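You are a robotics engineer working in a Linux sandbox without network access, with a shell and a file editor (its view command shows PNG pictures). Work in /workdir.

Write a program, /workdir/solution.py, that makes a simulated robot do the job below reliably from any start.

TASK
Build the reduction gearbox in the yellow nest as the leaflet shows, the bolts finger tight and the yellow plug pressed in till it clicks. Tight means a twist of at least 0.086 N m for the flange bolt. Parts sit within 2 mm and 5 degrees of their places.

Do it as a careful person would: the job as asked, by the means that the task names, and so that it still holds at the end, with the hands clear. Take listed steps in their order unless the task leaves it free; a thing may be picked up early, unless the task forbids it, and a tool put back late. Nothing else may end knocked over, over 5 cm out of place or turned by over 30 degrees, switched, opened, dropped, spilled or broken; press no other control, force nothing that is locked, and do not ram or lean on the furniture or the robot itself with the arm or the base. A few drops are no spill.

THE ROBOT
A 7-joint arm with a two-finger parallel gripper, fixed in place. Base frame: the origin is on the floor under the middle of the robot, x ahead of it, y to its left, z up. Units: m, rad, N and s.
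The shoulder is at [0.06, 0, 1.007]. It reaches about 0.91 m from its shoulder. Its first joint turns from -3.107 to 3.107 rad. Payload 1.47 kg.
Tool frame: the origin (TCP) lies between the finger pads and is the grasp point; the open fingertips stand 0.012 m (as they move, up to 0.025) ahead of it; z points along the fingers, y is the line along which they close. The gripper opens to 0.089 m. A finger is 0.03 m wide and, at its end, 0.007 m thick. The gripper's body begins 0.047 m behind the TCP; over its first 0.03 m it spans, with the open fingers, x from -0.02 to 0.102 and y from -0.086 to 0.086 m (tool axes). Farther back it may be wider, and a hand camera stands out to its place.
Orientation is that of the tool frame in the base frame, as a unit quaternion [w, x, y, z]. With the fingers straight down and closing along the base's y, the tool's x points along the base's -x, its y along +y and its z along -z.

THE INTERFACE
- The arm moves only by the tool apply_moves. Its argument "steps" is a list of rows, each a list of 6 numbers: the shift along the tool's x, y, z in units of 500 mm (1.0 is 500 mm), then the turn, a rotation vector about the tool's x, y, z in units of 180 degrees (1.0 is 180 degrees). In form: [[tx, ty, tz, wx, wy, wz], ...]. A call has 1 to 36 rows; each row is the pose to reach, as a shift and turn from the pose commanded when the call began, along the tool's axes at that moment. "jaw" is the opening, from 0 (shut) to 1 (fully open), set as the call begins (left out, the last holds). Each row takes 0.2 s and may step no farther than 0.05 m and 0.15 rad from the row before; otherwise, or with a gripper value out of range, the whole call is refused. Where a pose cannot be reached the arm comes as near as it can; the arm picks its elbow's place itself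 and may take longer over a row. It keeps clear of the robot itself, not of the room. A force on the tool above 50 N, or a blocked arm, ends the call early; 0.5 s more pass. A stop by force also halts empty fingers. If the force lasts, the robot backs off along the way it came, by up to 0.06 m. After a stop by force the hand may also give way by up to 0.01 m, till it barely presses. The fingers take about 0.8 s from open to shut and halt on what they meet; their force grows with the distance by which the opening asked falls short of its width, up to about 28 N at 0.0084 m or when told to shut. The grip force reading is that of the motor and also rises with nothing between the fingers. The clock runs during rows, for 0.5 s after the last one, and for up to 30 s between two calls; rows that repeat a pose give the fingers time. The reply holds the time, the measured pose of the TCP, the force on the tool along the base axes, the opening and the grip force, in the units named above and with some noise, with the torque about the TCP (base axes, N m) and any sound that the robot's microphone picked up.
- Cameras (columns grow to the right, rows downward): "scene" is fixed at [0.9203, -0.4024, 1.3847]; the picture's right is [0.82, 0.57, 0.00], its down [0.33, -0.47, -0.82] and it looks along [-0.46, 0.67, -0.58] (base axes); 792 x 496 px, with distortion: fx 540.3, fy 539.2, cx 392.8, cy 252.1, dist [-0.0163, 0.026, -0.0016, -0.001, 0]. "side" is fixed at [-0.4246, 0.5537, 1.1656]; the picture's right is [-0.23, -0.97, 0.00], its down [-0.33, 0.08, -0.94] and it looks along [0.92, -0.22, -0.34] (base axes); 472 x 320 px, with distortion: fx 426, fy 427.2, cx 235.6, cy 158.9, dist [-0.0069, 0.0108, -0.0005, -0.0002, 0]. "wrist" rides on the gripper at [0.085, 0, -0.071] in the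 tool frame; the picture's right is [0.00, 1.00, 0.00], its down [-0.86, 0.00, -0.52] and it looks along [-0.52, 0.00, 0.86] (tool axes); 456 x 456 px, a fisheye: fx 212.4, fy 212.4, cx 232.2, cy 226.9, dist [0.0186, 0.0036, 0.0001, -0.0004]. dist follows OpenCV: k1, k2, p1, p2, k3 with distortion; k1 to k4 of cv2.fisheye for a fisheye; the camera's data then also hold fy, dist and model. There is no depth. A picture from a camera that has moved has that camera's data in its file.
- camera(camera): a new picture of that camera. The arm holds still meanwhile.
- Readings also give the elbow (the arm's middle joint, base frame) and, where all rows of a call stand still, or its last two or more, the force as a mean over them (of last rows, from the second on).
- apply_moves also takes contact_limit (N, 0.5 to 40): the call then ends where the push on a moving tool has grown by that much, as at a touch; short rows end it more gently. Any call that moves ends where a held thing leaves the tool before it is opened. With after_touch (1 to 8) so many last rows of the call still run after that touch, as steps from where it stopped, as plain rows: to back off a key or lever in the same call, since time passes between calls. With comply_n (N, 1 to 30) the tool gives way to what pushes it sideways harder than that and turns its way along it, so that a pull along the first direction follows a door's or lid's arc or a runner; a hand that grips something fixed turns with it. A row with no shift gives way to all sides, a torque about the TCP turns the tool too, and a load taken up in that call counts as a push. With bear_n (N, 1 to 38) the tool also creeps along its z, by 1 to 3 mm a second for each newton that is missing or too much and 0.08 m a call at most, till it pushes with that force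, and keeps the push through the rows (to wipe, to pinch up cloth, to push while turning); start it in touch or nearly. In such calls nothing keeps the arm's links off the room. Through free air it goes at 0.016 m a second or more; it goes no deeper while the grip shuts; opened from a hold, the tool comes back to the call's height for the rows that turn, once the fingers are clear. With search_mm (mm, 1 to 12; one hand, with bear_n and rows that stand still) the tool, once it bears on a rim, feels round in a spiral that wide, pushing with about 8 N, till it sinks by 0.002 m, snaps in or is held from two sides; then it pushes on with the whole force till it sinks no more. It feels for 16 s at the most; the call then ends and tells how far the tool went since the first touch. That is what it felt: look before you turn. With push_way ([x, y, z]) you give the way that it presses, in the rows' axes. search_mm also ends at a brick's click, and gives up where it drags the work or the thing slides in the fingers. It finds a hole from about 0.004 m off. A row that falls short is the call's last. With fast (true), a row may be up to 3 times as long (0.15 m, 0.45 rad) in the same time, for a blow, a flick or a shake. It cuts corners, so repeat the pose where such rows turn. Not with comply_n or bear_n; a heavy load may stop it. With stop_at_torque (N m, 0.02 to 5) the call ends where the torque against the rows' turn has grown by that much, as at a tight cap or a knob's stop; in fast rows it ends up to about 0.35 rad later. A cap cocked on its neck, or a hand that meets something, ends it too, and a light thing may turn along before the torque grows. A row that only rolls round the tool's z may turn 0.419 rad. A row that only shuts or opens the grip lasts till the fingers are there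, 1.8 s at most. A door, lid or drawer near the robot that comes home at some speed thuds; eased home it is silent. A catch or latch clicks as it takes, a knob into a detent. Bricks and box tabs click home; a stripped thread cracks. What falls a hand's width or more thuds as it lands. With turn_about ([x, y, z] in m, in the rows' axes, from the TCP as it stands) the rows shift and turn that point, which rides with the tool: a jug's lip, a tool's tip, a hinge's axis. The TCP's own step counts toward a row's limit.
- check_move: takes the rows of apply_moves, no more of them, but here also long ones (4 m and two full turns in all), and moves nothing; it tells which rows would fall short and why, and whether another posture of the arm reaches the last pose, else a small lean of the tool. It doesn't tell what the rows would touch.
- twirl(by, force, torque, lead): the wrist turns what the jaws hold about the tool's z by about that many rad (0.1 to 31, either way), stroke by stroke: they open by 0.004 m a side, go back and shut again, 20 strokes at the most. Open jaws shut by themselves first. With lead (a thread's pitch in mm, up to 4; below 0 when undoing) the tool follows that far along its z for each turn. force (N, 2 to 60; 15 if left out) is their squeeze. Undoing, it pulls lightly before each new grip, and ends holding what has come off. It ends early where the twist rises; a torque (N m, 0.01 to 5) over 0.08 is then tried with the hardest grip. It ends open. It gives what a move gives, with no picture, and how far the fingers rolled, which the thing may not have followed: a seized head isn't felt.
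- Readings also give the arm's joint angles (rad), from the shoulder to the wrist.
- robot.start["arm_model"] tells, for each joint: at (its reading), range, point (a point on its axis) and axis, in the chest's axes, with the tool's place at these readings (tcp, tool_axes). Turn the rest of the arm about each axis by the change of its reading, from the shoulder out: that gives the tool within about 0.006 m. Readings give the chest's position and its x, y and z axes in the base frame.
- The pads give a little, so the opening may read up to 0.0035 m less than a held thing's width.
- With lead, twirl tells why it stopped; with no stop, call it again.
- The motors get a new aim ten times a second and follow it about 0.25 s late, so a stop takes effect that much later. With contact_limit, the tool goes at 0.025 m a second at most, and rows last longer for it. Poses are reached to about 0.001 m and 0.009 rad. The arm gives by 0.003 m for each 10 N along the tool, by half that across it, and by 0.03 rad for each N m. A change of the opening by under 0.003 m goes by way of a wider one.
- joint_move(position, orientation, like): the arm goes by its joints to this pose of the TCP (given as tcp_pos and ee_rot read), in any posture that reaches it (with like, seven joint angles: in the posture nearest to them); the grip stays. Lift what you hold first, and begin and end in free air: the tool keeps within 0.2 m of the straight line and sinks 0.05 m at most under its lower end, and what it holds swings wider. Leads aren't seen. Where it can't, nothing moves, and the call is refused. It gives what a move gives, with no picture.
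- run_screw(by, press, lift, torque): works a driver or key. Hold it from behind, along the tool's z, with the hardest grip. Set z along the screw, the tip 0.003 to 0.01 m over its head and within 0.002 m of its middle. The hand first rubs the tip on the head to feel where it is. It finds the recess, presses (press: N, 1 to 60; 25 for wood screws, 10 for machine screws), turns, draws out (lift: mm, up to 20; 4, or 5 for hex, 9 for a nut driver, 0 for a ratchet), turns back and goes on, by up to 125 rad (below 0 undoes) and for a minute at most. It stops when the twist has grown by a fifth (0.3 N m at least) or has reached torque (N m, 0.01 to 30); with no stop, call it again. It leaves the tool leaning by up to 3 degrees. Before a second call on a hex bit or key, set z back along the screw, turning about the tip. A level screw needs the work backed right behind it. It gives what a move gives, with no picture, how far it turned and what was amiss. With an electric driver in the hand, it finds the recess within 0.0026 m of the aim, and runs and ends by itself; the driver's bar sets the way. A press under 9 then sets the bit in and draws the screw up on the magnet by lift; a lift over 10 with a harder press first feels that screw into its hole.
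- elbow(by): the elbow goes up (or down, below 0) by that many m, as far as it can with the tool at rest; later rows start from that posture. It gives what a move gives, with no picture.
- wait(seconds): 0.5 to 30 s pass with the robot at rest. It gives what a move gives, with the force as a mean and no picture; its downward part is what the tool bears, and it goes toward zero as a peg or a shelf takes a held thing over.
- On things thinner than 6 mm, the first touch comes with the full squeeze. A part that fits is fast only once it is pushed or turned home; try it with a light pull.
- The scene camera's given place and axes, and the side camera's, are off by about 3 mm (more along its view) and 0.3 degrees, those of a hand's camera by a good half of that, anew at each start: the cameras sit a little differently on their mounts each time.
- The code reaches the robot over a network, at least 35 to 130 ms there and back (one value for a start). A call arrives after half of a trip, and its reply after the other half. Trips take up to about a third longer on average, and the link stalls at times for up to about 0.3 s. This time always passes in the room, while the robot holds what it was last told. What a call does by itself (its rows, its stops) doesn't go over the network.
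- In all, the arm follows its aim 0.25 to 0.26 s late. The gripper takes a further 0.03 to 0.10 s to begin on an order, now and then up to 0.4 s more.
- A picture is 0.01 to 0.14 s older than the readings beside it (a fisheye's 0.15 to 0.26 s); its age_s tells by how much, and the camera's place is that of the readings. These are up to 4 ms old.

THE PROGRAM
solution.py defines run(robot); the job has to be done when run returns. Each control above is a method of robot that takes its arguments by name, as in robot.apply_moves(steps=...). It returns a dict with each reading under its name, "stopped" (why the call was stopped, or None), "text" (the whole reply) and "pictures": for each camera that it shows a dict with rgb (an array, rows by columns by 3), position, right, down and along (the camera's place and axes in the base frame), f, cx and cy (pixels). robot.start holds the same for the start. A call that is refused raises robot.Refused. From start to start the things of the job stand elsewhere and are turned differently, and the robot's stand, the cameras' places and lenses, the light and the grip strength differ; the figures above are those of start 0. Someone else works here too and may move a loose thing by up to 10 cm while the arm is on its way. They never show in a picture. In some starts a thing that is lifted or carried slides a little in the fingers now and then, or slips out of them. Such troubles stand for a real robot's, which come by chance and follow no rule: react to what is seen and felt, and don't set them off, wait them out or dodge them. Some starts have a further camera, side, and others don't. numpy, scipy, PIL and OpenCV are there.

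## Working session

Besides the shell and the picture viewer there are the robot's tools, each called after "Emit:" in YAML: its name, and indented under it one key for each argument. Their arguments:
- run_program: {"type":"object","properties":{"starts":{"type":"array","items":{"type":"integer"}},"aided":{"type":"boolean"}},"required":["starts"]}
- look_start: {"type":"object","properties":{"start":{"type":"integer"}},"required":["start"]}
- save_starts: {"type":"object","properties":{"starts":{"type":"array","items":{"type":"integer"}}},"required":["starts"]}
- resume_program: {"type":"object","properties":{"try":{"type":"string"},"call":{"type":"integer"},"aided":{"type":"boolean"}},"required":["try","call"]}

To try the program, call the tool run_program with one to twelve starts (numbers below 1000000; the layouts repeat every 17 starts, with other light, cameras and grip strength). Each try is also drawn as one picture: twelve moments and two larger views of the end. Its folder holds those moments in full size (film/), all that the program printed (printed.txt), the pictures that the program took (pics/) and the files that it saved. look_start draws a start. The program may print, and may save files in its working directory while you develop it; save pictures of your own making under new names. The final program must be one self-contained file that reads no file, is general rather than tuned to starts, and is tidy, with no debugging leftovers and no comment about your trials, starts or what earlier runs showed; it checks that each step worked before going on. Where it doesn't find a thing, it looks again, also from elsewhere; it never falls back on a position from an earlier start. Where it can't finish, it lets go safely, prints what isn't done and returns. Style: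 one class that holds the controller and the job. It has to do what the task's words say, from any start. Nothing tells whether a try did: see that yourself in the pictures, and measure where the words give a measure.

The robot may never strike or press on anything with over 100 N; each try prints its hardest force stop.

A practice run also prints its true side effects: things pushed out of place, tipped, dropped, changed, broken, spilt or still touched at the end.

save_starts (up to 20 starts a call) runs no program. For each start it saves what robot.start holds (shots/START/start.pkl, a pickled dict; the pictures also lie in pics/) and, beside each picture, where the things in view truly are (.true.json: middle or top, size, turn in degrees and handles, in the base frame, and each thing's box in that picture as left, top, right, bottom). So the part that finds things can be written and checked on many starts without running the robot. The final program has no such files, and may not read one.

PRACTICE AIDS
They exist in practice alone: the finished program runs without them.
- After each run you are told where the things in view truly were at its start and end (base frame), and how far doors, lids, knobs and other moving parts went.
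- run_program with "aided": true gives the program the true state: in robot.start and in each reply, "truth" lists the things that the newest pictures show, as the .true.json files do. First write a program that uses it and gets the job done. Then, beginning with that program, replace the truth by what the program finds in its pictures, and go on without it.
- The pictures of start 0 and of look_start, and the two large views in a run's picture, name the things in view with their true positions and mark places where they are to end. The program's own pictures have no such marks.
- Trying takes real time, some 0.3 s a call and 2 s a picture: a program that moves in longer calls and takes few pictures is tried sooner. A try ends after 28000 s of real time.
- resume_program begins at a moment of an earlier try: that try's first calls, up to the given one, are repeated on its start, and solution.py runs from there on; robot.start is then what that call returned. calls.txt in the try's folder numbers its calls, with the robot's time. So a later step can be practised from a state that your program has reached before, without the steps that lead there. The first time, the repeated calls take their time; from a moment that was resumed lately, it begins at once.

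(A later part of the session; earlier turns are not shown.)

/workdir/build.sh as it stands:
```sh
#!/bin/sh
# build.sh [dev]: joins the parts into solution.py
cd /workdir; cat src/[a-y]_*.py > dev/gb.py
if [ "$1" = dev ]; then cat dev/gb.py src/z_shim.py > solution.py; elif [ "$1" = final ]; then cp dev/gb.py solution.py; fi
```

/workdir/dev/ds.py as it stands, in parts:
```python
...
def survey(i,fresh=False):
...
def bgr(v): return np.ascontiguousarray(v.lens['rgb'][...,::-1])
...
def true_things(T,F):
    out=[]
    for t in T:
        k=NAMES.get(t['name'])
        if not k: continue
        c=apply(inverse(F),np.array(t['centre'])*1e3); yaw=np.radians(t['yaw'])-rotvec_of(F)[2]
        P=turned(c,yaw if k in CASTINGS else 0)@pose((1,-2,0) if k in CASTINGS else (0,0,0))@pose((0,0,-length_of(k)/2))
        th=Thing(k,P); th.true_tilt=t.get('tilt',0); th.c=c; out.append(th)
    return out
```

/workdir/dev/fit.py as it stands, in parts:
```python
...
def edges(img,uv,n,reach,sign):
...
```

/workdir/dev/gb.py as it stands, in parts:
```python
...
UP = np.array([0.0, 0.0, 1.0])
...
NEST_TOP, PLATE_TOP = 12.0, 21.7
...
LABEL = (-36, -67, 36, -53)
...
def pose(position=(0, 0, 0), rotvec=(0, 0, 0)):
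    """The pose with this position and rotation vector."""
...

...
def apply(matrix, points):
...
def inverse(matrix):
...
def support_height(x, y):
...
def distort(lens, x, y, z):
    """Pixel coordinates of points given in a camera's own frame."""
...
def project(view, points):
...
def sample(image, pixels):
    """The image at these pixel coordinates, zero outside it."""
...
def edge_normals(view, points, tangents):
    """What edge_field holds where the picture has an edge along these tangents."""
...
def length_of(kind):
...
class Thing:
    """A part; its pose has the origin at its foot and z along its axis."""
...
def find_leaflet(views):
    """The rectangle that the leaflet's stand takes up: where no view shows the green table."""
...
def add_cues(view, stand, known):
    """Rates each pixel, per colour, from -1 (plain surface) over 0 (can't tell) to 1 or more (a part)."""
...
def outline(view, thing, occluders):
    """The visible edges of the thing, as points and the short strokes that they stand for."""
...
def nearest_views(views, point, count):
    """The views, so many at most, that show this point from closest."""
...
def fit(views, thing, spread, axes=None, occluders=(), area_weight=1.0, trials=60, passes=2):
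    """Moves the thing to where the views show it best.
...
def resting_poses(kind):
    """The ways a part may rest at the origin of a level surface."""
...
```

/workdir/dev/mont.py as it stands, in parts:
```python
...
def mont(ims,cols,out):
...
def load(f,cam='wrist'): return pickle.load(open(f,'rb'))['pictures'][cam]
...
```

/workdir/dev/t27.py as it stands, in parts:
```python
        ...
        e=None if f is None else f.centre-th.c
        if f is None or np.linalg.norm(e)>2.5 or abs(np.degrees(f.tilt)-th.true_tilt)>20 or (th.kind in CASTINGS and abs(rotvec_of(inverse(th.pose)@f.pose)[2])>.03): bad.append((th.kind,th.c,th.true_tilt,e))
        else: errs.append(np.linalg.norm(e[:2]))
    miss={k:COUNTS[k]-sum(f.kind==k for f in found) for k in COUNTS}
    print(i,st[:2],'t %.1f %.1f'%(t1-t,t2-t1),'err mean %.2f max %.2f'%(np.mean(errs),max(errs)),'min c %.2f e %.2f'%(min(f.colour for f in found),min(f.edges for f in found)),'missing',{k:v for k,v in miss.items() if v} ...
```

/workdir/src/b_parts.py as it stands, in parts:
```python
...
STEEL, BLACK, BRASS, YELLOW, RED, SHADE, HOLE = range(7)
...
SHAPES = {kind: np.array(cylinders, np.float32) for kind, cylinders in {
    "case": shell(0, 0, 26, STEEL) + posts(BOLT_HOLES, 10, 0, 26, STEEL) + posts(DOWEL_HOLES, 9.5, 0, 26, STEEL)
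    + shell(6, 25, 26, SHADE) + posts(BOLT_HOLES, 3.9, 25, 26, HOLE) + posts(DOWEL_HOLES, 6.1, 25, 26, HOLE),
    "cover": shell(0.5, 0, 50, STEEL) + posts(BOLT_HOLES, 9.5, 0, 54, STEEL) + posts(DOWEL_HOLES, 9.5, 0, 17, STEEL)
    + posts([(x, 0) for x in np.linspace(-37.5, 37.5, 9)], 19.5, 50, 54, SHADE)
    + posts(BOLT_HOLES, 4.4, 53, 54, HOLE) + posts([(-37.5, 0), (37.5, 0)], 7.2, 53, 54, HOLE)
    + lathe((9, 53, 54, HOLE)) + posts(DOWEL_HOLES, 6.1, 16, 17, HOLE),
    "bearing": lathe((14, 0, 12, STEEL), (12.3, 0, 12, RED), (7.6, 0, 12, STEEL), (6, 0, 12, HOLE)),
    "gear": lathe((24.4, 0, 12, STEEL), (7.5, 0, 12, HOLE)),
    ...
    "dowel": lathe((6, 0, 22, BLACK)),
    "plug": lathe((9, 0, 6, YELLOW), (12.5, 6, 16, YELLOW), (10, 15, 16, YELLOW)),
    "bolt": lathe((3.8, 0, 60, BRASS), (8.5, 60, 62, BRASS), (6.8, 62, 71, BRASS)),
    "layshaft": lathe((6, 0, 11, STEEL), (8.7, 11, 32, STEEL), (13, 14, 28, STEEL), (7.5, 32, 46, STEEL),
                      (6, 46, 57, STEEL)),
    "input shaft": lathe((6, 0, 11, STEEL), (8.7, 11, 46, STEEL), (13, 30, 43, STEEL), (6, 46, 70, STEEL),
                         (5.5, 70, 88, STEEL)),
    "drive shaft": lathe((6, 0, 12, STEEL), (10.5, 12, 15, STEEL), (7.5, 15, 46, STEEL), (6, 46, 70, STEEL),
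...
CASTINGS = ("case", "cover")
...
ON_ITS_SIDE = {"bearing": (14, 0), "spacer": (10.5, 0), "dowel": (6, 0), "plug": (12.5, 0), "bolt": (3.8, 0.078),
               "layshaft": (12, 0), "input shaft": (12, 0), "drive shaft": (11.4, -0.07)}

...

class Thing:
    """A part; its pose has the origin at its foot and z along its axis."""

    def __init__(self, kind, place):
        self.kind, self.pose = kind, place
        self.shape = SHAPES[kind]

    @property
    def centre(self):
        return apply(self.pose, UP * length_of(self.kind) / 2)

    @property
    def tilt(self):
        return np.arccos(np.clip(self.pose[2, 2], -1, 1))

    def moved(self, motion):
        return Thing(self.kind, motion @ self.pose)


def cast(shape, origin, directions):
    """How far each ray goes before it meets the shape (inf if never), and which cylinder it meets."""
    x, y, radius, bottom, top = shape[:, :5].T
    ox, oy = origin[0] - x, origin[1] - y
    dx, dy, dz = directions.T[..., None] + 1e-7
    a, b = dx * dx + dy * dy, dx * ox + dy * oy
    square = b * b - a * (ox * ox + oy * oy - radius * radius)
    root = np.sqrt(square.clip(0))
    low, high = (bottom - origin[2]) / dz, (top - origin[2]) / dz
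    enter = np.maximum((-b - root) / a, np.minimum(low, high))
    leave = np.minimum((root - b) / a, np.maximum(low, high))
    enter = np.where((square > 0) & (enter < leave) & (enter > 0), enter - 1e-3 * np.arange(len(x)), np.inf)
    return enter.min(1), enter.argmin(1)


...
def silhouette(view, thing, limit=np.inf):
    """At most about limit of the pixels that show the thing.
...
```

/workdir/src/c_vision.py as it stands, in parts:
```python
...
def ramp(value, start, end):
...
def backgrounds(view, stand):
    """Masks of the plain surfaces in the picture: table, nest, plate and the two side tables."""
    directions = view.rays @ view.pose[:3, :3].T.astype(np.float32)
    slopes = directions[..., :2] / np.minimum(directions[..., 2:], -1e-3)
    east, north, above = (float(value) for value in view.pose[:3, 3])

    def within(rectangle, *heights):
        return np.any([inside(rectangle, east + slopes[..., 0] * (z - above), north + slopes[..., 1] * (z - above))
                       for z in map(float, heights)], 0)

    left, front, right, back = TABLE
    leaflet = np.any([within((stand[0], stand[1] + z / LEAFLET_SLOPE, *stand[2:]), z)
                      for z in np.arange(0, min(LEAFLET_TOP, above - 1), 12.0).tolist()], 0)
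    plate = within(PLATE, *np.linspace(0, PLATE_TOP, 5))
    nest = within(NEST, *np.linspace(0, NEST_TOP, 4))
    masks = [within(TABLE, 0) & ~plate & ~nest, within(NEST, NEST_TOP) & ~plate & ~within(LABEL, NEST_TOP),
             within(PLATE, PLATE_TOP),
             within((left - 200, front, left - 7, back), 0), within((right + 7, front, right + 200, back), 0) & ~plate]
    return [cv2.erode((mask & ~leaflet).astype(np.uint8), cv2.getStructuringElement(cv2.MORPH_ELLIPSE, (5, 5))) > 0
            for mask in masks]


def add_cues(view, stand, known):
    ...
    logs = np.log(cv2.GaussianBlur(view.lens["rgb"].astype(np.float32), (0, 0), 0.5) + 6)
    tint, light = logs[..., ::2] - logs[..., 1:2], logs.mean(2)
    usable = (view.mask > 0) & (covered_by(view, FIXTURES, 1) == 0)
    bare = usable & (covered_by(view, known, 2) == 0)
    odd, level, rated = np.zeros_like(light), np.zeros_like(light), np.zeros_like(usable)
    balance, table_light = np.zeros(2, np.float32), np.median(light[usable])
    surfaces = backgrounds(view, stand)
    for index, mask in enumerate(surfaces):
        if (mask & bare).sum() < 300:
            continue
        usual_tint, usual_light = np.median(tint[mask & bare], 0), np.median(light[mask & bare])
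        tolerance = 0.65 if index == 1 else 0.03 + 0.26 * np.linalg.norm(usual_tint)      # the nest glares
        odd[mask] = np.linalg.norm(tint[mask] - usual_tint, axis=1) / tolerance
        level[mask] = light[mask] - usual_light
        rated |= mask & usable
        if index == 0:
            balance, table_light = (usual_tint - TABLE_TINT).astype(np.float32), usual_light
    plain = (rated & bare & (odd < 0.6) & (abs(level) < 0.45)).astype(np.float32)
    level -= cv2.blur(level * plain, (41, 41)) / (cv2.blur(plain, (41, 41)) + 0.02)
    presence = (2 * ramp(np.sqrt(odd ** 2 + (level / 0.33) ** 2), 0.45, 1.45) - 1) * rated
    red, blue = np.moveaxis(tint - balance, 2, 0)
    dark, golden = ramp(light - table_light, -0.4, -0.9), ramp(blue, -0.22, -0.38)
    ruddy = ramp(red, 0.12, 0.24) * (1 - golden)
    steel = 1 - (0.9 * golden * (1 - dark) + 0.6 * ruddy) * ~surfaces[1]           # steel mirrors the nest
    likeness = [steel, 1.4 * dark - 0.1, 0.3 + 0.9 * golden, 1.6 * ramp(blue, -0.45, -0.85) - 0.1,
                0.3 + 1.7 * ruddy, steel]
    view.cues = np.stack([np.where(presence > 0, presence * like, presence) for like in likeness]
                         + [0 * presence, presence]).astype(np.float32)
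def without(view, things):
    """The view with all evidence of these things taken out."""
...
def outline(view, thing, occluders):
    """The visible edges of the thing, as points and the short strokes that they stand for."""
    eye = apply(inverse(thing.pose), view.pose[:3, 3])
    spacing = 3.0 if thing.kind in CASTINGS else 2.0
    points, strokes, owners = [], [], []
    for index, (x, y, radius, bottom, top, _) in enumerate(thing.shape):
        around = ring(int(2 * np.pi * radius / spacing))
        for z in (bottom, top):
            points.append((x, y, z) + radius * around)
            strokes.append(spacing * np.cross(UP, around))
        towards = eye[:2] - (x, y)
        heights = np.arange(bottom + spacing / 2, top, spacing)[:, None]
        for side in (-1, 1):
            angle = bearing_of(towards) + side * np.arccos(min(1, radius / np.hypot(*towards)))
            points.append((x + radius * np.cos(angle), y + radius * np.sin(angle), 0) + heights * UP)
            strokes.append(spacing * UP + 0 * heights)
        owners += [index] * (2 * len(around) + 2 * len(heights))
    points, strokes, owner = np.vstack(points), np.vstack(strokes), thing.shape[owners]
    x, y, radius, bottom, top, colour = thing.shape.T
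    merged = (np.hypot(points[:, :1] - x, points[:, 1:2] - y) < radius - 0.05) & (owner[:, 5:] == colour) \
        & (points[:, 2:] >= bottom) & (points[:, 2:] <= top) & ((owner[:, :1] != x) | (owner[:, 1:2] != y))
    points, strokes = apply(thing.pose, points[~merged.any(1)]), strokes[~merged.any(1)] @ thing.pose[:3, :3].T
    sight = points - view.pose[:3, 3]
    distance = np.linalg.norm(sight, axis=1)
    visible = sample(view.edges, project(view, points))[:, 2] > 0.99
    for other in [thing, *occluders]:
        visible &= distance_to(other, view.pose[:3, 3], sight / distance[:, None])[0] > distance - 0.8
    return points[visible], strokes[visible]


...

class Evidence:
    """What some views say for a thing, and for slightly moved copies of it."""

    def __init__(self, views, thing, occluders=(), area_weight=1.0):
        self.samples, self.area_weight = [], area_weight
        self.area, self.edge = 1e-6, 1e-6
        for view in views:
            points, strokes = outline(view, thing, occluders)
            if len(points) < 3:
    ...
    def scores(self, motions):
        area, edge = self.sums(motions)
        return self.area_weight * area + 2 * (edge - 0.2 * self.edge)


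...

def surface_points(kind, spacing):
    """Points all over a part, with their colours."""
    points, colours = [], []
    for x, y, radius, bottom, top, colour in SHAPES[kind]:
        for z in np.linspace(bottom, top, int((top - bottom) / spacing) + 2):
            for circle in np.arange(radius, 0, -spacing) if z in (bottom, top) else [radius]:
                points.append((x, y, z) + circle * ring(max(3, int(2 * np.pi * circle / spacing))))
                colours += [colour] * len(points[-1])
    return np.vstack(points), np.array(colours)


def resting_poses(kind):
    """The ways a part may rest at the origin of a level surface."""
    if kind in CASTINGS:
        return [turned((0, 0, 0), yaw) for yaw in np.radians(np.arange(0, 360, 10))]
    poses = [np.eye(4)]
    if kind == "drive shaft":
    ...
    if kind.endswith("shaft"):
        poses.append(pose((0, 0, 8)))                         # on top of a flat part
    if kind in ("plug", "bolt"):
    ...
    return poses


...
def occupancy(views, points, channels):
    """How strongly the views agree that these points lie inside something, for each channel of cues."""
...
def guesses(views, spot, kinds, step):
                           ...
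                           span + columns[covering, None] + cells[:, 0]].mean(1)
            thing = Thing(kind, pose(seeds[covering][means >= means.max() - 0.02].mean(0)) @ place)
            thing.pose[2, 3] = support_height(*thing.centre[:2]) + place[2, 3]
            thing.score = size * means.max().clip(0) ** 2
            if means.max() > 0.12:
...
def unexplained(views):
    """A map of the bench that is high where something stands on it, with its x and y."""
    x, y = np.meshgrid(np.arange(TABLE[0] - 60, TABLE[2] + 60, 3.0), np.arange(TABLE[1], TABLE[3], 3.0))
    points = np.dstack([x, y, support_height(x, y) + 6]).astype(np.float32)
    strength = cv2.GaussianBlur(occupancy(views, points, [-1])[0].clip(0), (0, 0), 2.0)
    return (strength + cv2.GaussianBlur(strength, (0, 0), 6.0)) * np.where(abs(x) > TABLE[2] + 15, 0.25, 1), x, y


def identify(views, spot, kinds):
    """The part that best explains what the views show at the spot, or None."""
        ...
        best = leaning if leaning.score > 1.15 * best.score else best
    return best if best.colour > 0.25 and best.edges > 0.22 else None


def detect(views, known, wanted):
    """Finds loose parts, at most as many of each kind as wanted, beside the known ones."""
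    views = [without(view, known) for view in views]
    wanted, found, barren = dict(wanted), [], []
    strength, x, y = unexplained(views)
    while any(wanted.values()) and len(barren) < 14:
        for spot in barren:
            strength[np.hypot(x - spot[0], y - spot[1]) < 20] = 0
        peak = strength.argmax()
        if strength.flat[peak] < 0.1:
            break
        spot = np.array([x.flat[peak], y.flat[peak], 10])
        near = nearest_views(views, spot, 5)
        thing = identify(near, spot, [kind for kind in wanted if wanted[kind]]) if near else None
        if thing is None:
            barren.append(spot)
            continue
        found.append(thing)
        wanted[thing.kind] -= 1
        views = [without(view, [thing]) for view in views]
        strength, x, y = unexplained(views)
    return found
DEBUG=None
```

```bash
cd /workdir; sed -i 's/@pose((1,-2,0) if k in CASTINGS else (0,0,0))//' dev/ds.py; python3 - <<'E'
s=open('src/c_vision.py').read()
s=s.replace('''    points = np.dstack([x, y, support_height(x, y) + 6]).astype(np.float32)
    strength = cv2.GaussianBlur(occupancy(views, points, [-1])[0].clip(0), (0, 0), 2.0)
''','''    points = np.array([np.dstack([x, y, support_height(x, y) + z]) for z in (6, 17)], np.float32)
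    strength = cv2.GaussianBlur(occupancy(views, points, [-1])[0].max(0).clip(0), (0, 0), 2.0)
''')
s=s.replace("    presence = (2 * ramp(","    level[surfaces[2]] *= 1.8                                 # the plate is very even\n    presence = (2 * ramp(")
open('src/c_vision.py','w').write(s)
E
./build.sh; (D=1 OMP_NUM_THREADS=1 python3 dev/t27.py 1 8  > /tmp/a.txt 2>&1 &  D=1 OMP_NUM_THREADS=1 python3 dev/t27.py 10 12 > /tmp/b.txt 2>&1; wait; cat /tmp/a.txt /tmp/b.txt | grep -v '^ .* 0.00 \(bearing\|gear\|case\|cover\|bolt\|dowel\|plug\) t0 .....* e0.[456]. |')
```

```text
    [-123.   31.] 0.00 layshaft t0 1148 c0.53 e0.32 | layshaft t0 1093 c0.55 e0.28 | input shaft t0 998 c0.46 e0.25
    [ 270. -146.] 0.00 input shaft t0 1260 c0.67 e0.10 | drive shaft t0 1204 c0.70 e0.16 | drive shaft t0 1185 c0.63 e0.21
    [ 69. -62.] 0.00 drive shaft t0 1946 c0.68 e0.33 | drive shaft t0 1401 c0.72 e0.19 | drive shaft t0 1362 c0.53 e0.19
    [318.  19.] 0.00 bolt t180 329 c0.25 e0.20 | bolt t0 155 c0.11 e0.18
    [-159.   28.] 0.00 spacer t90 1 c0.11 e0.06 | bolt t180 -61 c0.05 e0.03
    [-156.   49.] 0.00 bolt t180 7 c0.09 e0.17 | bolt t0 -18 c0.07 e0.12
    [ 81. -56.] 0.00 spacer t90 34 c0.26 e0.13
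    [87. 73.] 0.00 
    [-186.   76.] 0.00 
    [-30.  73.] 0.00 
    [-111.   49.] 0.00 
    [-111.   16.] 0.00 
    [-492.  106.] 0.00 spacer t90 164 c0.71 e0.27 | spacer t90 155 c0.73 e0.20 | spacer t0 94 c0.49 e0.28
    [-15. -68.] 0.00 
    [-138.   34.] 0.00 
    [-51.  76.] 0.00 
    [-492.  127.] 0.00 spacer t90 200 c0.88 e0.35 | spacer t90 141 c0.65 e0.22 | spacer t0 92 c0.50 e0.25
1 (-212.0, 144.0) t 4.2 26.6 err mean 0.71 max 2.05 min c 0.66 e 0.23 missing {} bad [('cover', array([-236.86,   45.05,   27.  ]), 0, array([ 2.17, -2.08,  0.  ])), ('input shaft', array([ 67.97, -62.98,  56.  ]), 0, array([202.43, -83.77, -29.04])), ('layshaft', array([ 269.54, -147.01,   29.  ]), 0, array([-393.41,  179.26,  -11.81])), ('drive shaft', array([316.82,  19.18,  54.  ]), 0, array([-248.85,  -82.19,    2.  ])), ('spacer', array([-127.25,   31.67,    9.  ]), 0, array([-362.49,   73.38,    1.5 ]))] [('layshaft', 8), ('spacer', 90)]
    [ 189. -134.] 0.00 layshaft t0 1834 c0.83 e0.20 | input shaft t0 1781 c0.68 e0.21 | layshaft t0 1666 c0.81 e0.20
    [-396.   97.] 0.00 spacer t0 1225 c1.08 e0.60 | spacer t90 1101 c0.97 e0.35 | spacer t90 1045 c0.95 e0.26
    [ 60. -35.] 0.00 input shaft t0 2770 c0.76 e0.38 | drive shaft t0 1971 c0.69 e0.32 | input shaft t0 1657 c0.53 e0.19
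    [315.  19.] 0.00 drive shaft t0 2130 c0.60 e0.50 | drive shaft t0 1199 c0.48 e0.22 | layshaft t0 569 c0.30 e0.14
    [-162.   82.] 0.00 bearing t90 114 c0.32 e0.29 | bearing t90 113 c0.30 e0.30 | layshaft t90 97 c0.40 e0.04
    [279.  46.] 0.00 bolt t0 1651 c0.96 e0.37 | bolt t180 659 c0.72 e0.07
    [-162.   61.] 0.00 bearing t90 114 c0.32 e0.29 | bearing t90 113 c0.30 e0.30 | layshaft t90 97 c0.40 e0.04
    [ 207. -125.] 0.00 layshaft t0 1783 c0.82 e0.20 | layshaft t0 1667 c0.82 e0.20 | bearing t0 1198 c0.83 e0.24
    [ 168. -134.] 0.00 layshaft t0 1834 c0.83 e0.20 | layshaft t0 1666 c0.81 e0.20 | bearing t0 1193 c0.84 e0.25
    [ 180. -116.] 0.00 layshaft t0 1834 c0.83 e0.20 | layshaft t0 1666 c0.81 e0.20 | bearing t0 1158 c0.81 e0.24
    [ 207. -146.] 0.00 layshaft t0 1829 c0.84 e0.20 | layshaft t0 1684 c0.82 e0.20 | bearing t0 1156 c0.81 e0.24
    [-252.   37.] 0.00 layshaft t90 60 c0.22 e0.00 | layshaft t90 25 c0.18 e0.02 | bearing t90 -15 c0.08 e0.10
    [-222.   37.] 0.00 layshaft t90 69 c0.27 e0.05 | layshaft t90 25 c0.18 e0.02 | bearing t90 13 c0.19 e0.15
    [-111.   34.] 0.00 
    [354. -56.] 0.00 
    [ 180. -152.] 0.00 layshaft t0 1834 c0.83 e0.20 | layshaft t0 1666 c0.81 e0.20 | bearing t0 1153 c0.81 e0.24
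    [-195.   37.] 0.00 layshaft t90 134 c0.60 e0.02 | bearing t90 107 c0.25 e0.26 | bearing t90 91 c0.16 e0.25
    [ 75. -35.] 0.00 
8 (-212.0, 142.0) t 1.8 25.3 err mean 0.86 max 2.33 min c 0.60 e 0.37 missing {'bearing': 1, 'layshaft': 1} bad [('bearing', array([ 192.6 , -132.23,    6.  ]), 0, array([166.12,  57.68,   0.  ])), ('layshaft', array([ 181.29, -135.06,   41.  ]), 0, None)] []
    [ 177. -119.] 0.00 layshaft t90 1961 c0.93 e0.13 | bearing t0 1921 c1.05 e0.40 | input shaft t90 1663 c0.61 e0.09
    [ 186. -137.] 0.00 layshaft t90 2121 c0.96 e0.13 | input shaft t90 1676 c0.59 e0.08 | layshaft t90 1642 c0.82 e0.04
    [357.  85.] 0.00 bearing t0 1863 c1.11 e0.38 | bearing t90 703 c0.64 e0.13 | bearing t90 627 c0.61 e0.13
    [276. 172.] 0.00 bearing t0 1194 c0.95 e0.39 | bearing t90 577 c0.60 e0.21 | bearing t90 393 c0.52 e0.16
    [276. -62.] 0.00 input shaft t0 3062 c0.89 e0.34 | input shaft t0 2315 c0.69 e0.21 | layshaft t0 2272 c0.92 e0.21
    [-264. -173.] 0.00 spacer t0 1153 c0.95 e0.57 | spacer t90 1008 c0.88 e0.23 | spacer t90 974 c0.85 e0.29
    [ 186. -101.] 0.00 layshaft t90 1849 c0.92 e0.13 | layshaft t90 1499 c0.81 e0.06 | drive shaft t94 1195 c0.59 e0.06
    [318.  19.] 0.00 drive shaft t0 1928 c0.56 e0.50 | drive shaft t0 658 c0.28 e0.20 | layshaft t0 478 c0.26 e0.15
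    [ 198. -119.] 0.00 layshaft t90 2121 c0.96 e0.13 | layshaft t90 1642 c0.82 e0.04 | layshaft t0 718 c0.55 e0.04
    [138. -68.] 0.00 dowel t90 602 c0.50 e0.53 | dowel t90 602 c0.50 e0.53
    [ 183. -164.] 0.00 layshaft t90 2106 c0.94 e0.14 | layshaft t90 1662 c0.83 e0.05 | bolt t0 1250 c0.99 e0.44
    [ -9. -83.] 0.00 layshaft t90 -28 c0.17 e0.08 | layshaft t90 -137 c0.20 e0.01
    [390. -44.] 0.00 dowel t0 480 c0.72 e0.39 | dowel t90 217 c0.38 e0.16 | dowel t90 215 c0.39 e0.15
    [-249.  -14.] 0.00 layshaft t90 180 c0.48 e0.03 | layshaft t90 137 c0.35 e0.08
    [ 75. -86.] 0.00 bolt t0 1325 c0.88 e0.37 | bolt t180 715 c0.64 e0.13
    [-33.  73.] 0.00 
    [ 165. -101.] 0.00 layshaft t90 1832 c0.93 e0.14 | layshaft t90 1505 c0.79 e0.06 | layshaft t0 668 c0.55 e0.06
    [   6. -164.] 0.00 layshaft t90 214 c0.60 e0.20 | layshaft t90 193 c0.54 e0.14 | layshaft t0 169 c0.68 e0.28
    [-27. -74.] 0.00 
    [ 165. -137.] 0.00 bolt t86 426 c0.33 e0.15 | bolt t86 326 c0.28 e0.14
10 (-214.0, 142.0) t 4.7 32.7 err mean 0.65 max 2.25 min c 0.36 e 0.24 missing {} bad [('cover', array([ -50.08, -132.94,   27.  ]), 0, array([ 1.59, -2.22,  0.  ])), ('layshaft', array([ 185.39, -123.76,   12.  ]), 90, array([-181.56,  -32.42,  -14.32]))] [('dowel', 90), ('layshaft', 126), ('bolt', 89)]
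    [  60. -113.] 0.00 layshaft t90 2880 c0.96 e0.21 | layshaft t90 2377 c0.88 e0.09 | input shaft t90 1955 c0.58 e0.05
    [  72. -131.] 0.00 layshaft t90 2394 c0.87 e0.09 | layshaft t90 2103 c0.79 e0.08 | input shaft t90 1970 c0.58 e0.06
    [  39. -116.] 0.00 layshaft t90 2880 c0.96 e0.21 | layshaft t90 2377 c0.88 e0.09 | input shaft t90 1955 c0.58 e0.05
    [111.  94.] 0.00 bearing t0 1982 c1.14 e0.39 | bearing t90 709 c0.58 e0.15 | bearing t90 660 c0.58 e0.15
    [  78. -104.] 0.00 layshaft t90 2796 c0.96 e0.22 | layshaft t90 2357 c0.90 e0.07 | input shaft t90 1960 c0.56 e0.15
    [ -93. -152.] 0.00 input shaft t0 3162 c0.85 e0.37 | input shaft t0 2108 c0.67 e0.18 | layshaft t0 2062 c0.79 e0.21
    [315.  19.] 0.00 drive shaft t0 2043 c0.58 e0.47 | drive shaft t0 872 c0.34 e0.21 | layshaft t0 591 c0.32 e0.14
    [ 51. -95.] 0.00 layshaft t90 2796 c0.96 e0.22 | layshaft t90 2357 c0.90 e0.07 | layshaft t0 1220 c0.65 e0.03
    [  51. -134.] 0.00 layshaft t90 2878 c0.98 e0.21 | layshaft t90 2330 c0.88 e0.09 | spacer t90 1357 c1.03 e0.30
    [-114.   55.] 0.00 
    [  90. -122.] 0.00 layshaft t90 2388 c0.88 e0.09 | layshaft t90 2103 c0.79 e0.08 | spacer t0 1490 c1.10 e0.64
    [  81. -149.] 0.00 layshaft t90 2016 c0.80 e0.07 | layshaft t90 1666 c0.68 e0.07 | spacer t0 1434 c1.08 e0.64
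    [-111.   34.] 0.00 
    [-492.  109.] 0.00 spacer t90 307 c0.63 e0.02 | spacer t90 304 c0.65 e0.01 | spacer t0 229 c0.54 e0.09
    [ 69. -86.] 0.00 layshaft t90 2797 c0.96 e0.21 | layshaft t90 2369 c0.90 e0.07 | layshaft t0 1045 c0.65 e-0.02
    [-252. -152.] 0.00 
    [ 30. -98.] 0.00 layshaft t90 2884 c0.96 e0.21 | layshaft t90 2429 c0.89 e0.09 | layshaft t0 1041 c0.59 e0.05
12 (-214.0, 140.0) t 1.5 24.9 err mean 0.61 max 1.94 min c 0.58 e 0.37 missing {'spacer': 1, 'layshaft': 1} bad [('cover', array([-307.74,  175.63,   27.  ]), 0, array([2.51, 1.03, 0.  ])), ('layshaft', array([  54.54, -109.74,   12.  ]), 90, None), ('spacer', array([  75.06, -133.06,    9.  ]), 0, None)] []
```

```bash
cd /workdir; cat >> dev/ds.py <<'E'
def crop(v,c,things=(),half=50,size=300,occ=()):
    """zoomed crop round point c with outlines"""
    u,w=project(v,np.array([c])); d=np.linalg.norm(c-v.pose[:3,3]); h=half*212/d; s=size/2/h
    A=np.array([[s,0,size/2-s*u[0]],[0,s,size/2-s*w[0]]],np.float32); im=cv2.warpAffine(bgr(v),A,(size,size),flags=cv2.INTER_CUBIC)
    for k,th in enumerate(things):
        p,_=outline(v,th,occ)
        if len(p):
            for a,b in zip(*project(v,p)): cv2.circle(im,(int((s*a+A[0,2])*8),int((s*b+A[1,2])*8)),6,[(0,0,255),(255,255,0),(255,0,255)][k%3],-1,cv2.LINE_AA,3)
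    return im
E
cat > dev/t28.py <<'E'
from ds import *
out=[]
for i,c,k,P in ((12,(54.5,-109.7,12),'layshaft',None),(10,(185,-124,12),'layshaft',None),(8,(181,-135,35),'layshaft',None),(1,(269.5,-147,29),'layshaft',np.eye(4)),(1,(68,-63,56),'input shaft',np.eye(4))):
    F,m,V=survey(i); c=np.array(c,float); N=nearest_views(V,c,5); st=find_leaflet(V)
    for v in N: add_cues(v,st,[])
    if P is None and i!=8: R=[Thing(k,pose((c[0],c[1],0))@p) for p in resting_poses(k)[2:]]
    else: R=[Thing(k,pose(c-UP*length_of(k)/2))]
    R=[fit(N,t,(2,2,1,.1,.1,.1),trials=200) for t in R]; b=max(R,key=lambda t:t.score); print(i,b.centre,np.degrees(b.tilt),b.score,b.colour,b.edges)
    out+=[crop(N[0],c),crop(N[1],c)]+[crop(v,c,[b]) for v in N[:4]]
mont(out,6,'v/m.png')
E
python3 dev/t28.py
```

```text
12 [  54.66 -109.92   10.97] 87.91559847121862 2907.31258392334 0.9654991120767111 0.2277546157441581
10 [ 184.71 -123.72   10.99] 89.58534492685362 2234.948986053467 0.9578447660181557 0.1394365469958396
8 [ 181.17 -135.53   40.15] 2.3051462999076886 1971.1196670532227 0.8332935183539975 0.2665592747246702
1 [ 269.91 -147.44   27.79] 1.0547515182419334 2128.696792602539 0.9008780103717597 0.31867099124360837
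1 [ 67.84 -62.92  55.25] 0.9508560396341481 2950.2979431152344 0.8242231196585176 0.36953284342564846
```

View /workdir/v/m.png

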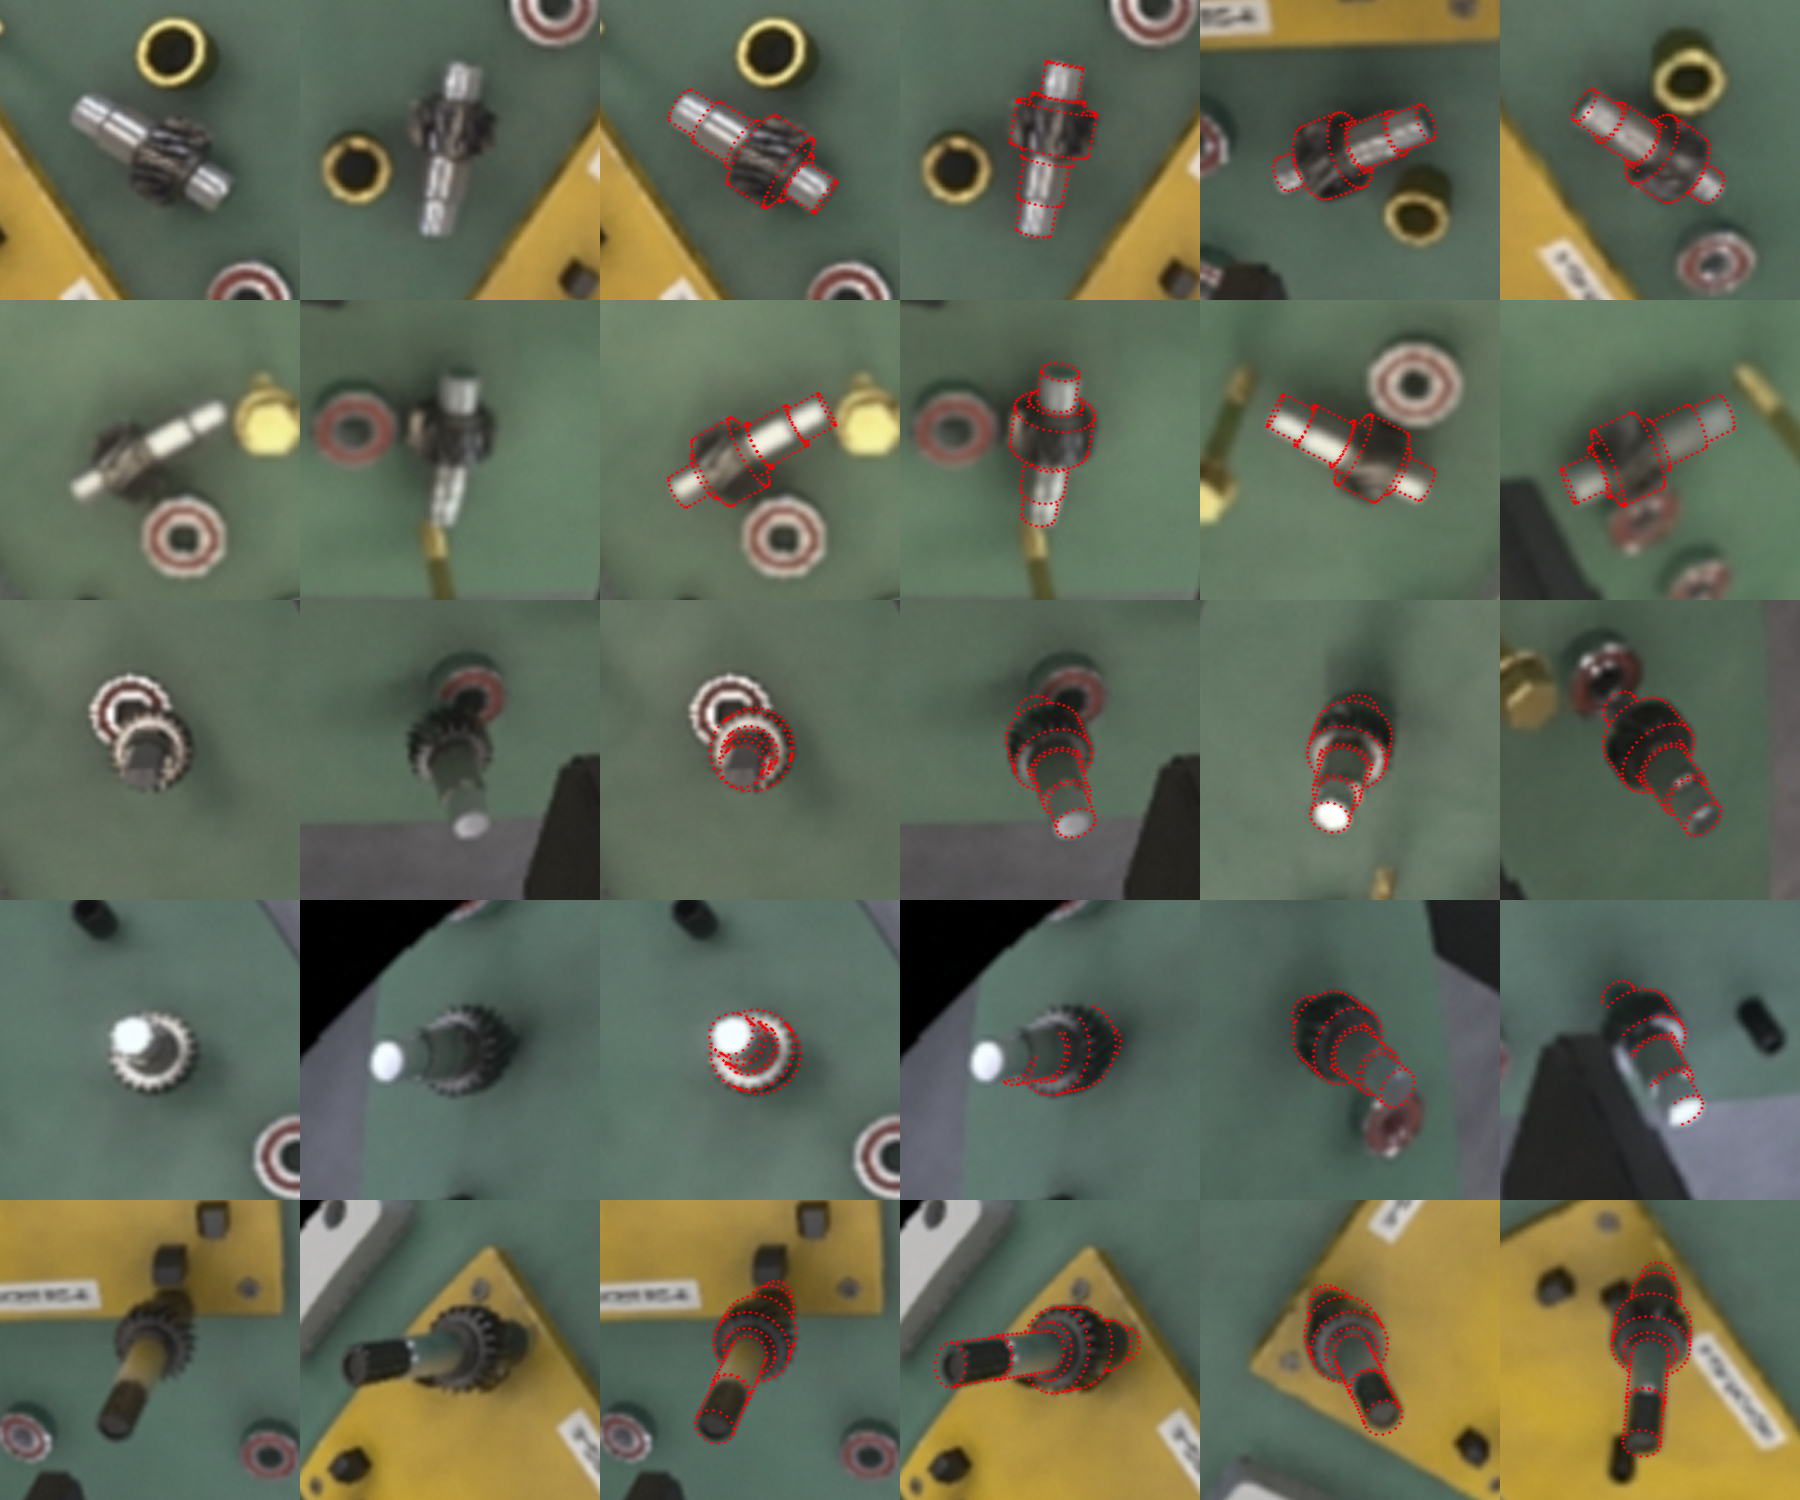

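```bash
cd /workdir; python3 - <<'E'
s=open('src/b_parts.py').read()
s=s.replace("(7.6, 0, 12, STEEL), (6, 0, 12, HOLE)","(7.6, 0, 12, SHADE), (6, 0, 12, HOLE)")
s=s.replace("(10, 15, 16, YELLOW)","(10, 15, 16, BRASS)")
s=s.replace("(13, 14, 28, STEEL)","(13, 14, 28, SHADE)").replace("(13, 30, 43, STEEL)","(13, 30, 43, SHADE)").replace("(5.5, 70, 88, STEEL)","(5.5, 70, 88, BLACK)")
s=s.replace("(13, 14, 28, SHADE)","(13, 14, 28, STEEL)").replace("(13, 30, 43, SHADE)","(13, 30, 43, STEEL)")
s=s.replace('"layshaft": (12, 0), "input shaft": (12, 0)','"layshaft": (11.5, 0), "input shaft": (11.5, 0)')
open('src/b_parts.py','w').write(s)
s=open('src/c_vision.py').read()
s=s.replace('''        & (points[:, 2:] >= bottom) & (points[:, 2:] <= top) & ((owner[:, :1] != x) | (owner[:, 1:2] != y))''','''        & (points[:, 2:] >= bottom) & (points[:, 2:] <= top)''')
s=s.replace("return self.area_weight * area + 2 * (edge - 0.2 * self.edge)","return self.area_weight * (area - 0.25 * self.area) + 2 * (edge - 0.15 * self.edge)")
s=s.replace("return best if best.colour > 0.25 and best.edges > 0.22 else None","return best if best.colour > 0.3 and merit(best) > 0.38 else None")
s=s.replace("def identify(views",'''def merit(thing):
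    return thing.edges + 0.3 * min(thing.colour, 1)


def identify(views''')
a=s.index('def detect(views')
s=s[:a]+'''def detect(views, known, wanted):
    """Finds loose parts, at most as many of each kind as wanted, beside the known ones."""
    def short_of(things):
        return [kind for kind in wanted if sum(thing.kind == kind for thing in things) < wanted[kind]]

    found = []
    for any_number in (True, False):
        bare, barren = [without(view, known + found) for view in views], []
        strength, x, y = unexplained(bare)
        while short_of(found) and len(barren) < 8:
            for spot in barren:
                strength[np.hypot(x - spot[0], y - spot[1]) < 16] = 0
            peak = strength.argmax()
            if strength.flat[peak] < 0.1:
                break
            spot = np.array([x.flat[peak], y.flat[peak], 10])
            near = nearest_views(bare, spot, 5)
            kinds = [kind for kind in wanted if kind in short_of(found)
                     or any_number and wanted[kind] and kind not in CASTINGS]
            thing = identify(near, spot, kinds) if near else None
            if thing is None:
                barren.append(spot)
                continue
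            found.append(thing)
            bare = [without(view, [thing]) for view in bare]
            strength, x, y = unexplained(bare)
        found = [thing for kind in wanted for thing in
                 sorted((thing for thing in found if thing.kind == kind), key=merit, reverse=True)[:wanted[kind]]]
        if not short_of(found):
            break
    return found
DEBUG=None
'''
open('src/c_vision.py','w').write(s)
E
sed -i "s/'min c %.2f e %.2f'%(min(f.colour for f in found),min(f.edges for f in found))/'min c %.2f e %.2f s %.0f'%(min(f.colour for f in found),min(merit(f) for f in found),min(f.score for f in found))/; s/np.linalg.norm(e)>2.5/np.linalg.norm(e)>3.5/; s/        else: errs.append/        elif th.kind not in CASTINGS: errs.append/" dev/t27.py
cat > dev/all27.sh <<'E'
cd /workdir; ./build.sh; OMP_NUM_THREADS=1 python3 dev/t27.py 0 1 2 3 4 5 6 7 8 > /tmp/a.txt 2>&1 &  OMP_NUM_THREADS=1 python3 dev/t27.py 9 10 11 12 13 14 15 16 > /tmp/b.txt 2>&1; wait; cat /tmp/a.txt /tmp/b.txt
E
sh dev/all27.sh
```

```text
0 (-212.0, 142.0) t 1.8 25.3 err mean 0.67 max 1.63 min c 0.51 e 0.57 s 450 missing {} bad [] []
1 (-212.0, 144.0) t 1.7 32.4 err mean 0.57 max 1.72 min c 0.64 e 0.60 s 615 missing {} bad [] []
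2 (-212.0, 140.0) t 2.9 26.9 err mean 0.55 max 1.16 min c 0.59 e 0.58 s 248 missing {} bad [] []
3 (-218.0, 130.0) t 1.6 21.3 err mean 0.53 max 1.16 min c 0.50 e 0.55 s 316 missing {} bad [] []
4 (-214.0, 144.0) t 2.3 21.5 err mean 0.51 max 1.11 min c 0.59 e 0.59 s 487 missing {} bad [] []
5 (-268.0, 138.0) t 1.3 20.5 err mean 0.39 max 0.80 min c 0.59 e 0.55 s 505 missing {} bad [] []
6 (-214.0, 142.0) t 4.0 43.1 err mean 0.50 max 0.84 min c 0.64 e 0.48 s 594 missing {} bad [] []
7 (-214.0, 144.0) t 2.2 38.2 err mean 0.56 max 1.01 min c 0.71 e 0.61 s 523 missing {} bad [] []
8 (-212.0, 142.0) t 1.7 34.5 err mean 0.61 max 1.07 min c 0.60 e 0.44 s 477 missing {} bad [('layshaft', array([ 181.29, -135.06,   41.  ]), 0, array([ 1.02, -0.11, -4.5 ]))] []
9 (-214.0, 144.0) t 2.0 24.4 err mean 0.51 max 1.02 min c 0.63 e 0.58 s 681 missing {} bad [] []
10 (-214.0, 142.0) t 1.7 28.1 err mean 0.56 max 1.01 min c 0.50 e 0.42 s 370 missing {} bad [] [('dowel', 90), ('layshaft', 90)]
11 (-212.0, 142.0) t 1.8 28.0 err mean 0.55 max 1.23 min c 0.56 e 0.58 s 391 missing {} bad [] []
12 (-214.0, 140.0) t 1.6 21.2 err mean 0.46 max 0.99 min c 0.57 e 0.51 s 373 missing {} bad [] [('layshaft', 90)]
13 (-252.0, 124.0) t 1.7 27.2 err mean 0.63 max 1.60 min c 0.55 e 0.57 s 500 missing {'dowel': 1} bad [('dowel', array([-17.96, -58.85,  23.  ]), 0, array([263.02, -55.26, -12.  ]))] []
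14 (-214.0, 142.0) t 1.2 21.5 err mean 0.67 max 2.05 min c 0.66 e 0.60 s 611 missing {} bad [] []
15 (-178.0, 140.0) t 5.2 39.5 err mean 0.45 max 1.32 min c 0.42 e 0.50 s 296 missing {} bad [] [('dowel', 90), ('input shaft', 90)]
16 (-218.0, 136.0) t 2.4 33.6 err mean 0.57 max 1.92 min c 0.60 e 0.58 s 453 missing {} bad [] []
```

```bash
cd /workdir; python3 - <<'E'
s=open('src/b_parts.py').read()
a=s.index('class Thing:'); b=s.index('def cast(')
s=s[:a]+'''def part(kind, place):
    """A part at a pose that has its origin at the part's foot and z along its axis."""
    return SimpleNamespace(kind=kind, pose=place, shape=SHAPES[kind], centre=apply(place, UP * length_of(kind) / 2),
                           tilt=np.arccos(np.clip(place[2, 2], -1, 1)))


def moved(thing, motion):
    return part(thing.kind, motion @ thing.pose)


def apart_from(things, *left_out):
    return [thing for thing in things if all(thing is not other for other in left_out)]


'''+s[b:]
open('src/b_parts.py','w').write(s)
s=open('src/c_vision.py').read()
a=s.index('class Evidence:'); b=s.index('def surface_points(')
s=s[:a]+'''def probes_for(view, thing, occluders, coloured):
    """Points on the thing at which to ask the view for edges and for colour."""
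    points, strokes = outline(view, thing, occluders)
    if len(points) < 3:
        return None
    lengths = np.hypot(*np.array(project(view, points + strokes / 2)) - project(view, points - strokes / 2))
    rows, columns, patch, colours, size = silhouette(view, thing, 300)
    rated = (view.cues[-1, rows, columns] != 0) & (colours != HOLE) if coloured else np.zeros(len(rows), bool)
    return SimpleNamespace(view=view, points=np.vstack([points, patch] if coloured else [points]).astype(np.float32),
                           normals=(edge_normals(view, points, strokes) * lengths[:, None]).astype(np.float32),
                           colours=colours, size=size, area=size * rated.sum(), edge=lengths.sum())


def evidence(probes, motions):
    """For each motion of the probed thing, how many pixels agree in colour and how many in edges."""
    area, edge = np.zeros(len(motions)), np.zeros(len(motions))
    for probe in probes:
        view, count = probe.view, len(probe.normals)
        matrix = (inverse(view.pose) @ motions).astype(np.float32)
        local = matrix[:, :3, :3] @ probe.points.T + matrix[:, :3, 3:]
        u, v = distort(view.lens, local[:, 0], local[:, 1], local[:, 2])
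        edge += sample(view.edges, (u[:, :count], v[:, :count]))[..., :2].reshape(len(u), -1) @ probe.normals.ravel()
        if len(probe.points) > count:
            rows, columns = view.mask.shape
            pixels = u[:, count:], v[:, count:].clip(0, rows - 1) + rows * probe.colours
            area += probe.size * sample(view.cues.reshape(-1, columns), pixels).sum(1)
    return area, edge


def fit(views, thing, spread, axes=None, occluders=(), colour_weight=1.0, trials=60, passes=2):
    """Moves the thing to where the views show it best.

    spread is how far it may be off, as a shift along and a turn about each of the axes.
    The result carries a score, and how well colour and edges agree (1 is fully).
    """
    random = np.random.default_rng(0)
    spread = np.array(spread, float)
    for _ in range(passes):
        probes = list(filter(None, (probes_for(view, thing, occluders, colour_weight > 0) for view in views)))
        pivot = np.eye(4) if axes is None else axes.copy()
        pivot[:3, 3] = thing.centre
        best, deviation = np.zeros(6), spread
        for _ in range(5):
            steps = best + deviation * random.standard_normal((trials, 6)) * (np.arange(trials) > 0)[:, None]
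            motions = np.tile(np.eye(4), (trials, 1, 1))
            motions[:, :3, :3], motions[:, :3, 3] = Rotation.from_rotvec(steps[:, 3:]).as_matrix(), steps[:, :3]
            motions = pivot @ motions @ inverse(pivot)
            area, edge = evidence(probes, motions)
            order = np.argsort(-colour_weight * area - 2 * edge, kind="stable")
            best = steps[order[0]]
            deviation = 0.2 * deviation + 0.8 * np.sqrt(((steps[order[1:7]] - best) ** 2).mean(0))
        thing, spread = moved(thing, motions[order[0]]), spread / 3
    thing.area, thing.edge = sum(probe.area for probe in probes) + 1e-6, sum(probe.edge for probe in probes) + 1e-6
    thing.colour, thing.edges = area[order[0]] / thing.area, edge[order[0]] / thing.edge
    thing.score = colour_weight * thing.area * (thing.colour - 0.25) + 2 * thing.edge * (thing.edges - 0.15)
    return thing


'''+s[b:]
s=s.replace('''            thing = Thing(kind, pose(seeds[covering][means >= means.max() - 0.02].mean(0)) @ place)
            thing.pose[2, 3] = support_height(*thing.centre[:2]) + place[2, 3]
''','''            east, north, _ = seeds[covering][means >= means.max() - 0.02].mean(0)
            thing = part(kind, pose((east, north, support_height(east, north))) @ place)
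''')
s=s.replace("pose((0, 0, 8)))                         # on top","pose((0, 0, 12)))                        # on top")
s=s.replace("within((right + 7, front, right + 200, back), 0) & ~plate]","within((right + 7, front, right + 200, back), 0) & ~plate,\n             within(LABEL, NEST_TOP)]")
s=s.replace("table, nest, plate and the two side tables","table, nest, plate, the two side tables and the label")
s=s.replace("if (mask & bare).sum() < 300:","if (mask & bare).sum() < 100:")
s=s.replace("    presence = (2 * ramp(","    level[surfaces[5]] *= 0.35                                # the label has print on it\n    odd[surfaces[5]] *= 0.3\n    presence = (2 * ramp(")
open('src/c_vision.py','w').write(s)
s=open('dev/ds.py').read().replace('Thing(','part(');open('dev/ds.py','w').write(s)
E
./build.sh; OMP_NUM_THREADS=1 python3 dev/t27.py 13 8 2; python3 - <<'E'
import pickle
s=pickle.load(open('/workdir/shots/6/start.pkl','rb'))
print({k:v for k,v in s.items() if k not in('pictures','arm_model','text')})
for k,v in s['arm_model'].items(): print(k,v)
print({k:v for k,v in s['pictures']['wrist'].items() if k!='rgb'})
E
```

```text
13 (-252.0, 124.0) t 1.7 24.9 err mean 0.63 max 1.60 min c 0.55 e 0.57 s 500 missing {'dowel': 1} bad [('dowel', array([-17.96, -58.85,  23.  ]), 0, array([263.02, -55.26, -12.  ]))] []
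8 (-212.0, 142.0) t 3.7 34.0 err mean 0.59 max 1.07 min c 0.60 e 0.53 s 477 missing {} bad [] []
2 (-212.0, 140.0) t 3.3 25.3 err mean 0.55 max 1.16 min c 0.50 e 0.58 s 299 missing {} bad [] []
{'stopped': None, 'clock': 0.0, 'tcp_pos': [0.3929, 0.2952, 0.992], 'ee_rot': [0.0, 0.0, 1.0, 0.0], 'wrist_force': [-0.3, 0.4, -0.5], 'ft_torque': [-0.01, 0.02, 0.0], 'width': 0.0887, 'gripper_force': 0.1, 'joint angles': [0.733, -0.098, -0.007, 2.077, 0.0, 1.162, -2.414], 'elbow': [0.0797, 0.0164, 1.3037], 'chest position': [0.0001, -0.0, 1.0069], 'chest axes': [[1.0, -0.0002, 0.0], [0.0002, 1.0, 0.0], [0.0, 0.0, 1.0]]}
at [0.73391, -0.09756, -0.00733, 2.07659, -0.00087, 1.16256, -2.41449]
range [[-3.05433, 3.05433], [-2.02458, 2.05949], [-3.05433, 3.05433], [-0.05236, 3.15905], [-3.05433, 3.05433], [-1.65806, 3.10669], [-3.05433, 3.05433]]
point [[0.06, 0.0, 0.0], [0.06, 0.0, 0.0], [0.0388, -0.0191, 0.2916], [0.0779, 0.0156, 0.2967], [0.3358, 0.2449, 0.2319], [0.3358, 0.2449, 0.2319], [0.3926, 0.2954, 0.1349]]
axis [[0.0, 0.0, 1.0], [-0.6697, 0.7426, 0.0], [-0.0723, -0.0652, 0.9952], [-0.6643, 0.7475, 0.0007], [0.6859, 0.6099, -0.3969], [-0.6645, 0.7473, -0.0001], [0.0001, 0.0, -1.0]]
slides [False, False, False, False, False, False, False]
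tcp [0.3926, 0.2954, -0.0149]
tool_axes [[-1.0, 0.0002, -0.0001], [0.0002, 1.0, 0.0], [0.0001, 0.0, -1.0]]
{'position': array([0.3069, 0.2944, 1.0628]), 'right': array([6.e-04, 1.e+00, 1.e-04]), 'down': array([ 8.561e-01, -5.000e-04,  5.168e-01]), 'along': array([ 5.168e-01, -2.000e-04, -8.561e-01]), 'f': 212.4, 'cx': 232.2, 'cy': 226.9, 'fy': 212.4, 'dist': array([ 0.0186,  0.0036,  0.0001, -0.0004]), 'model': 'fisheye', 'age_s': 0.23}
```

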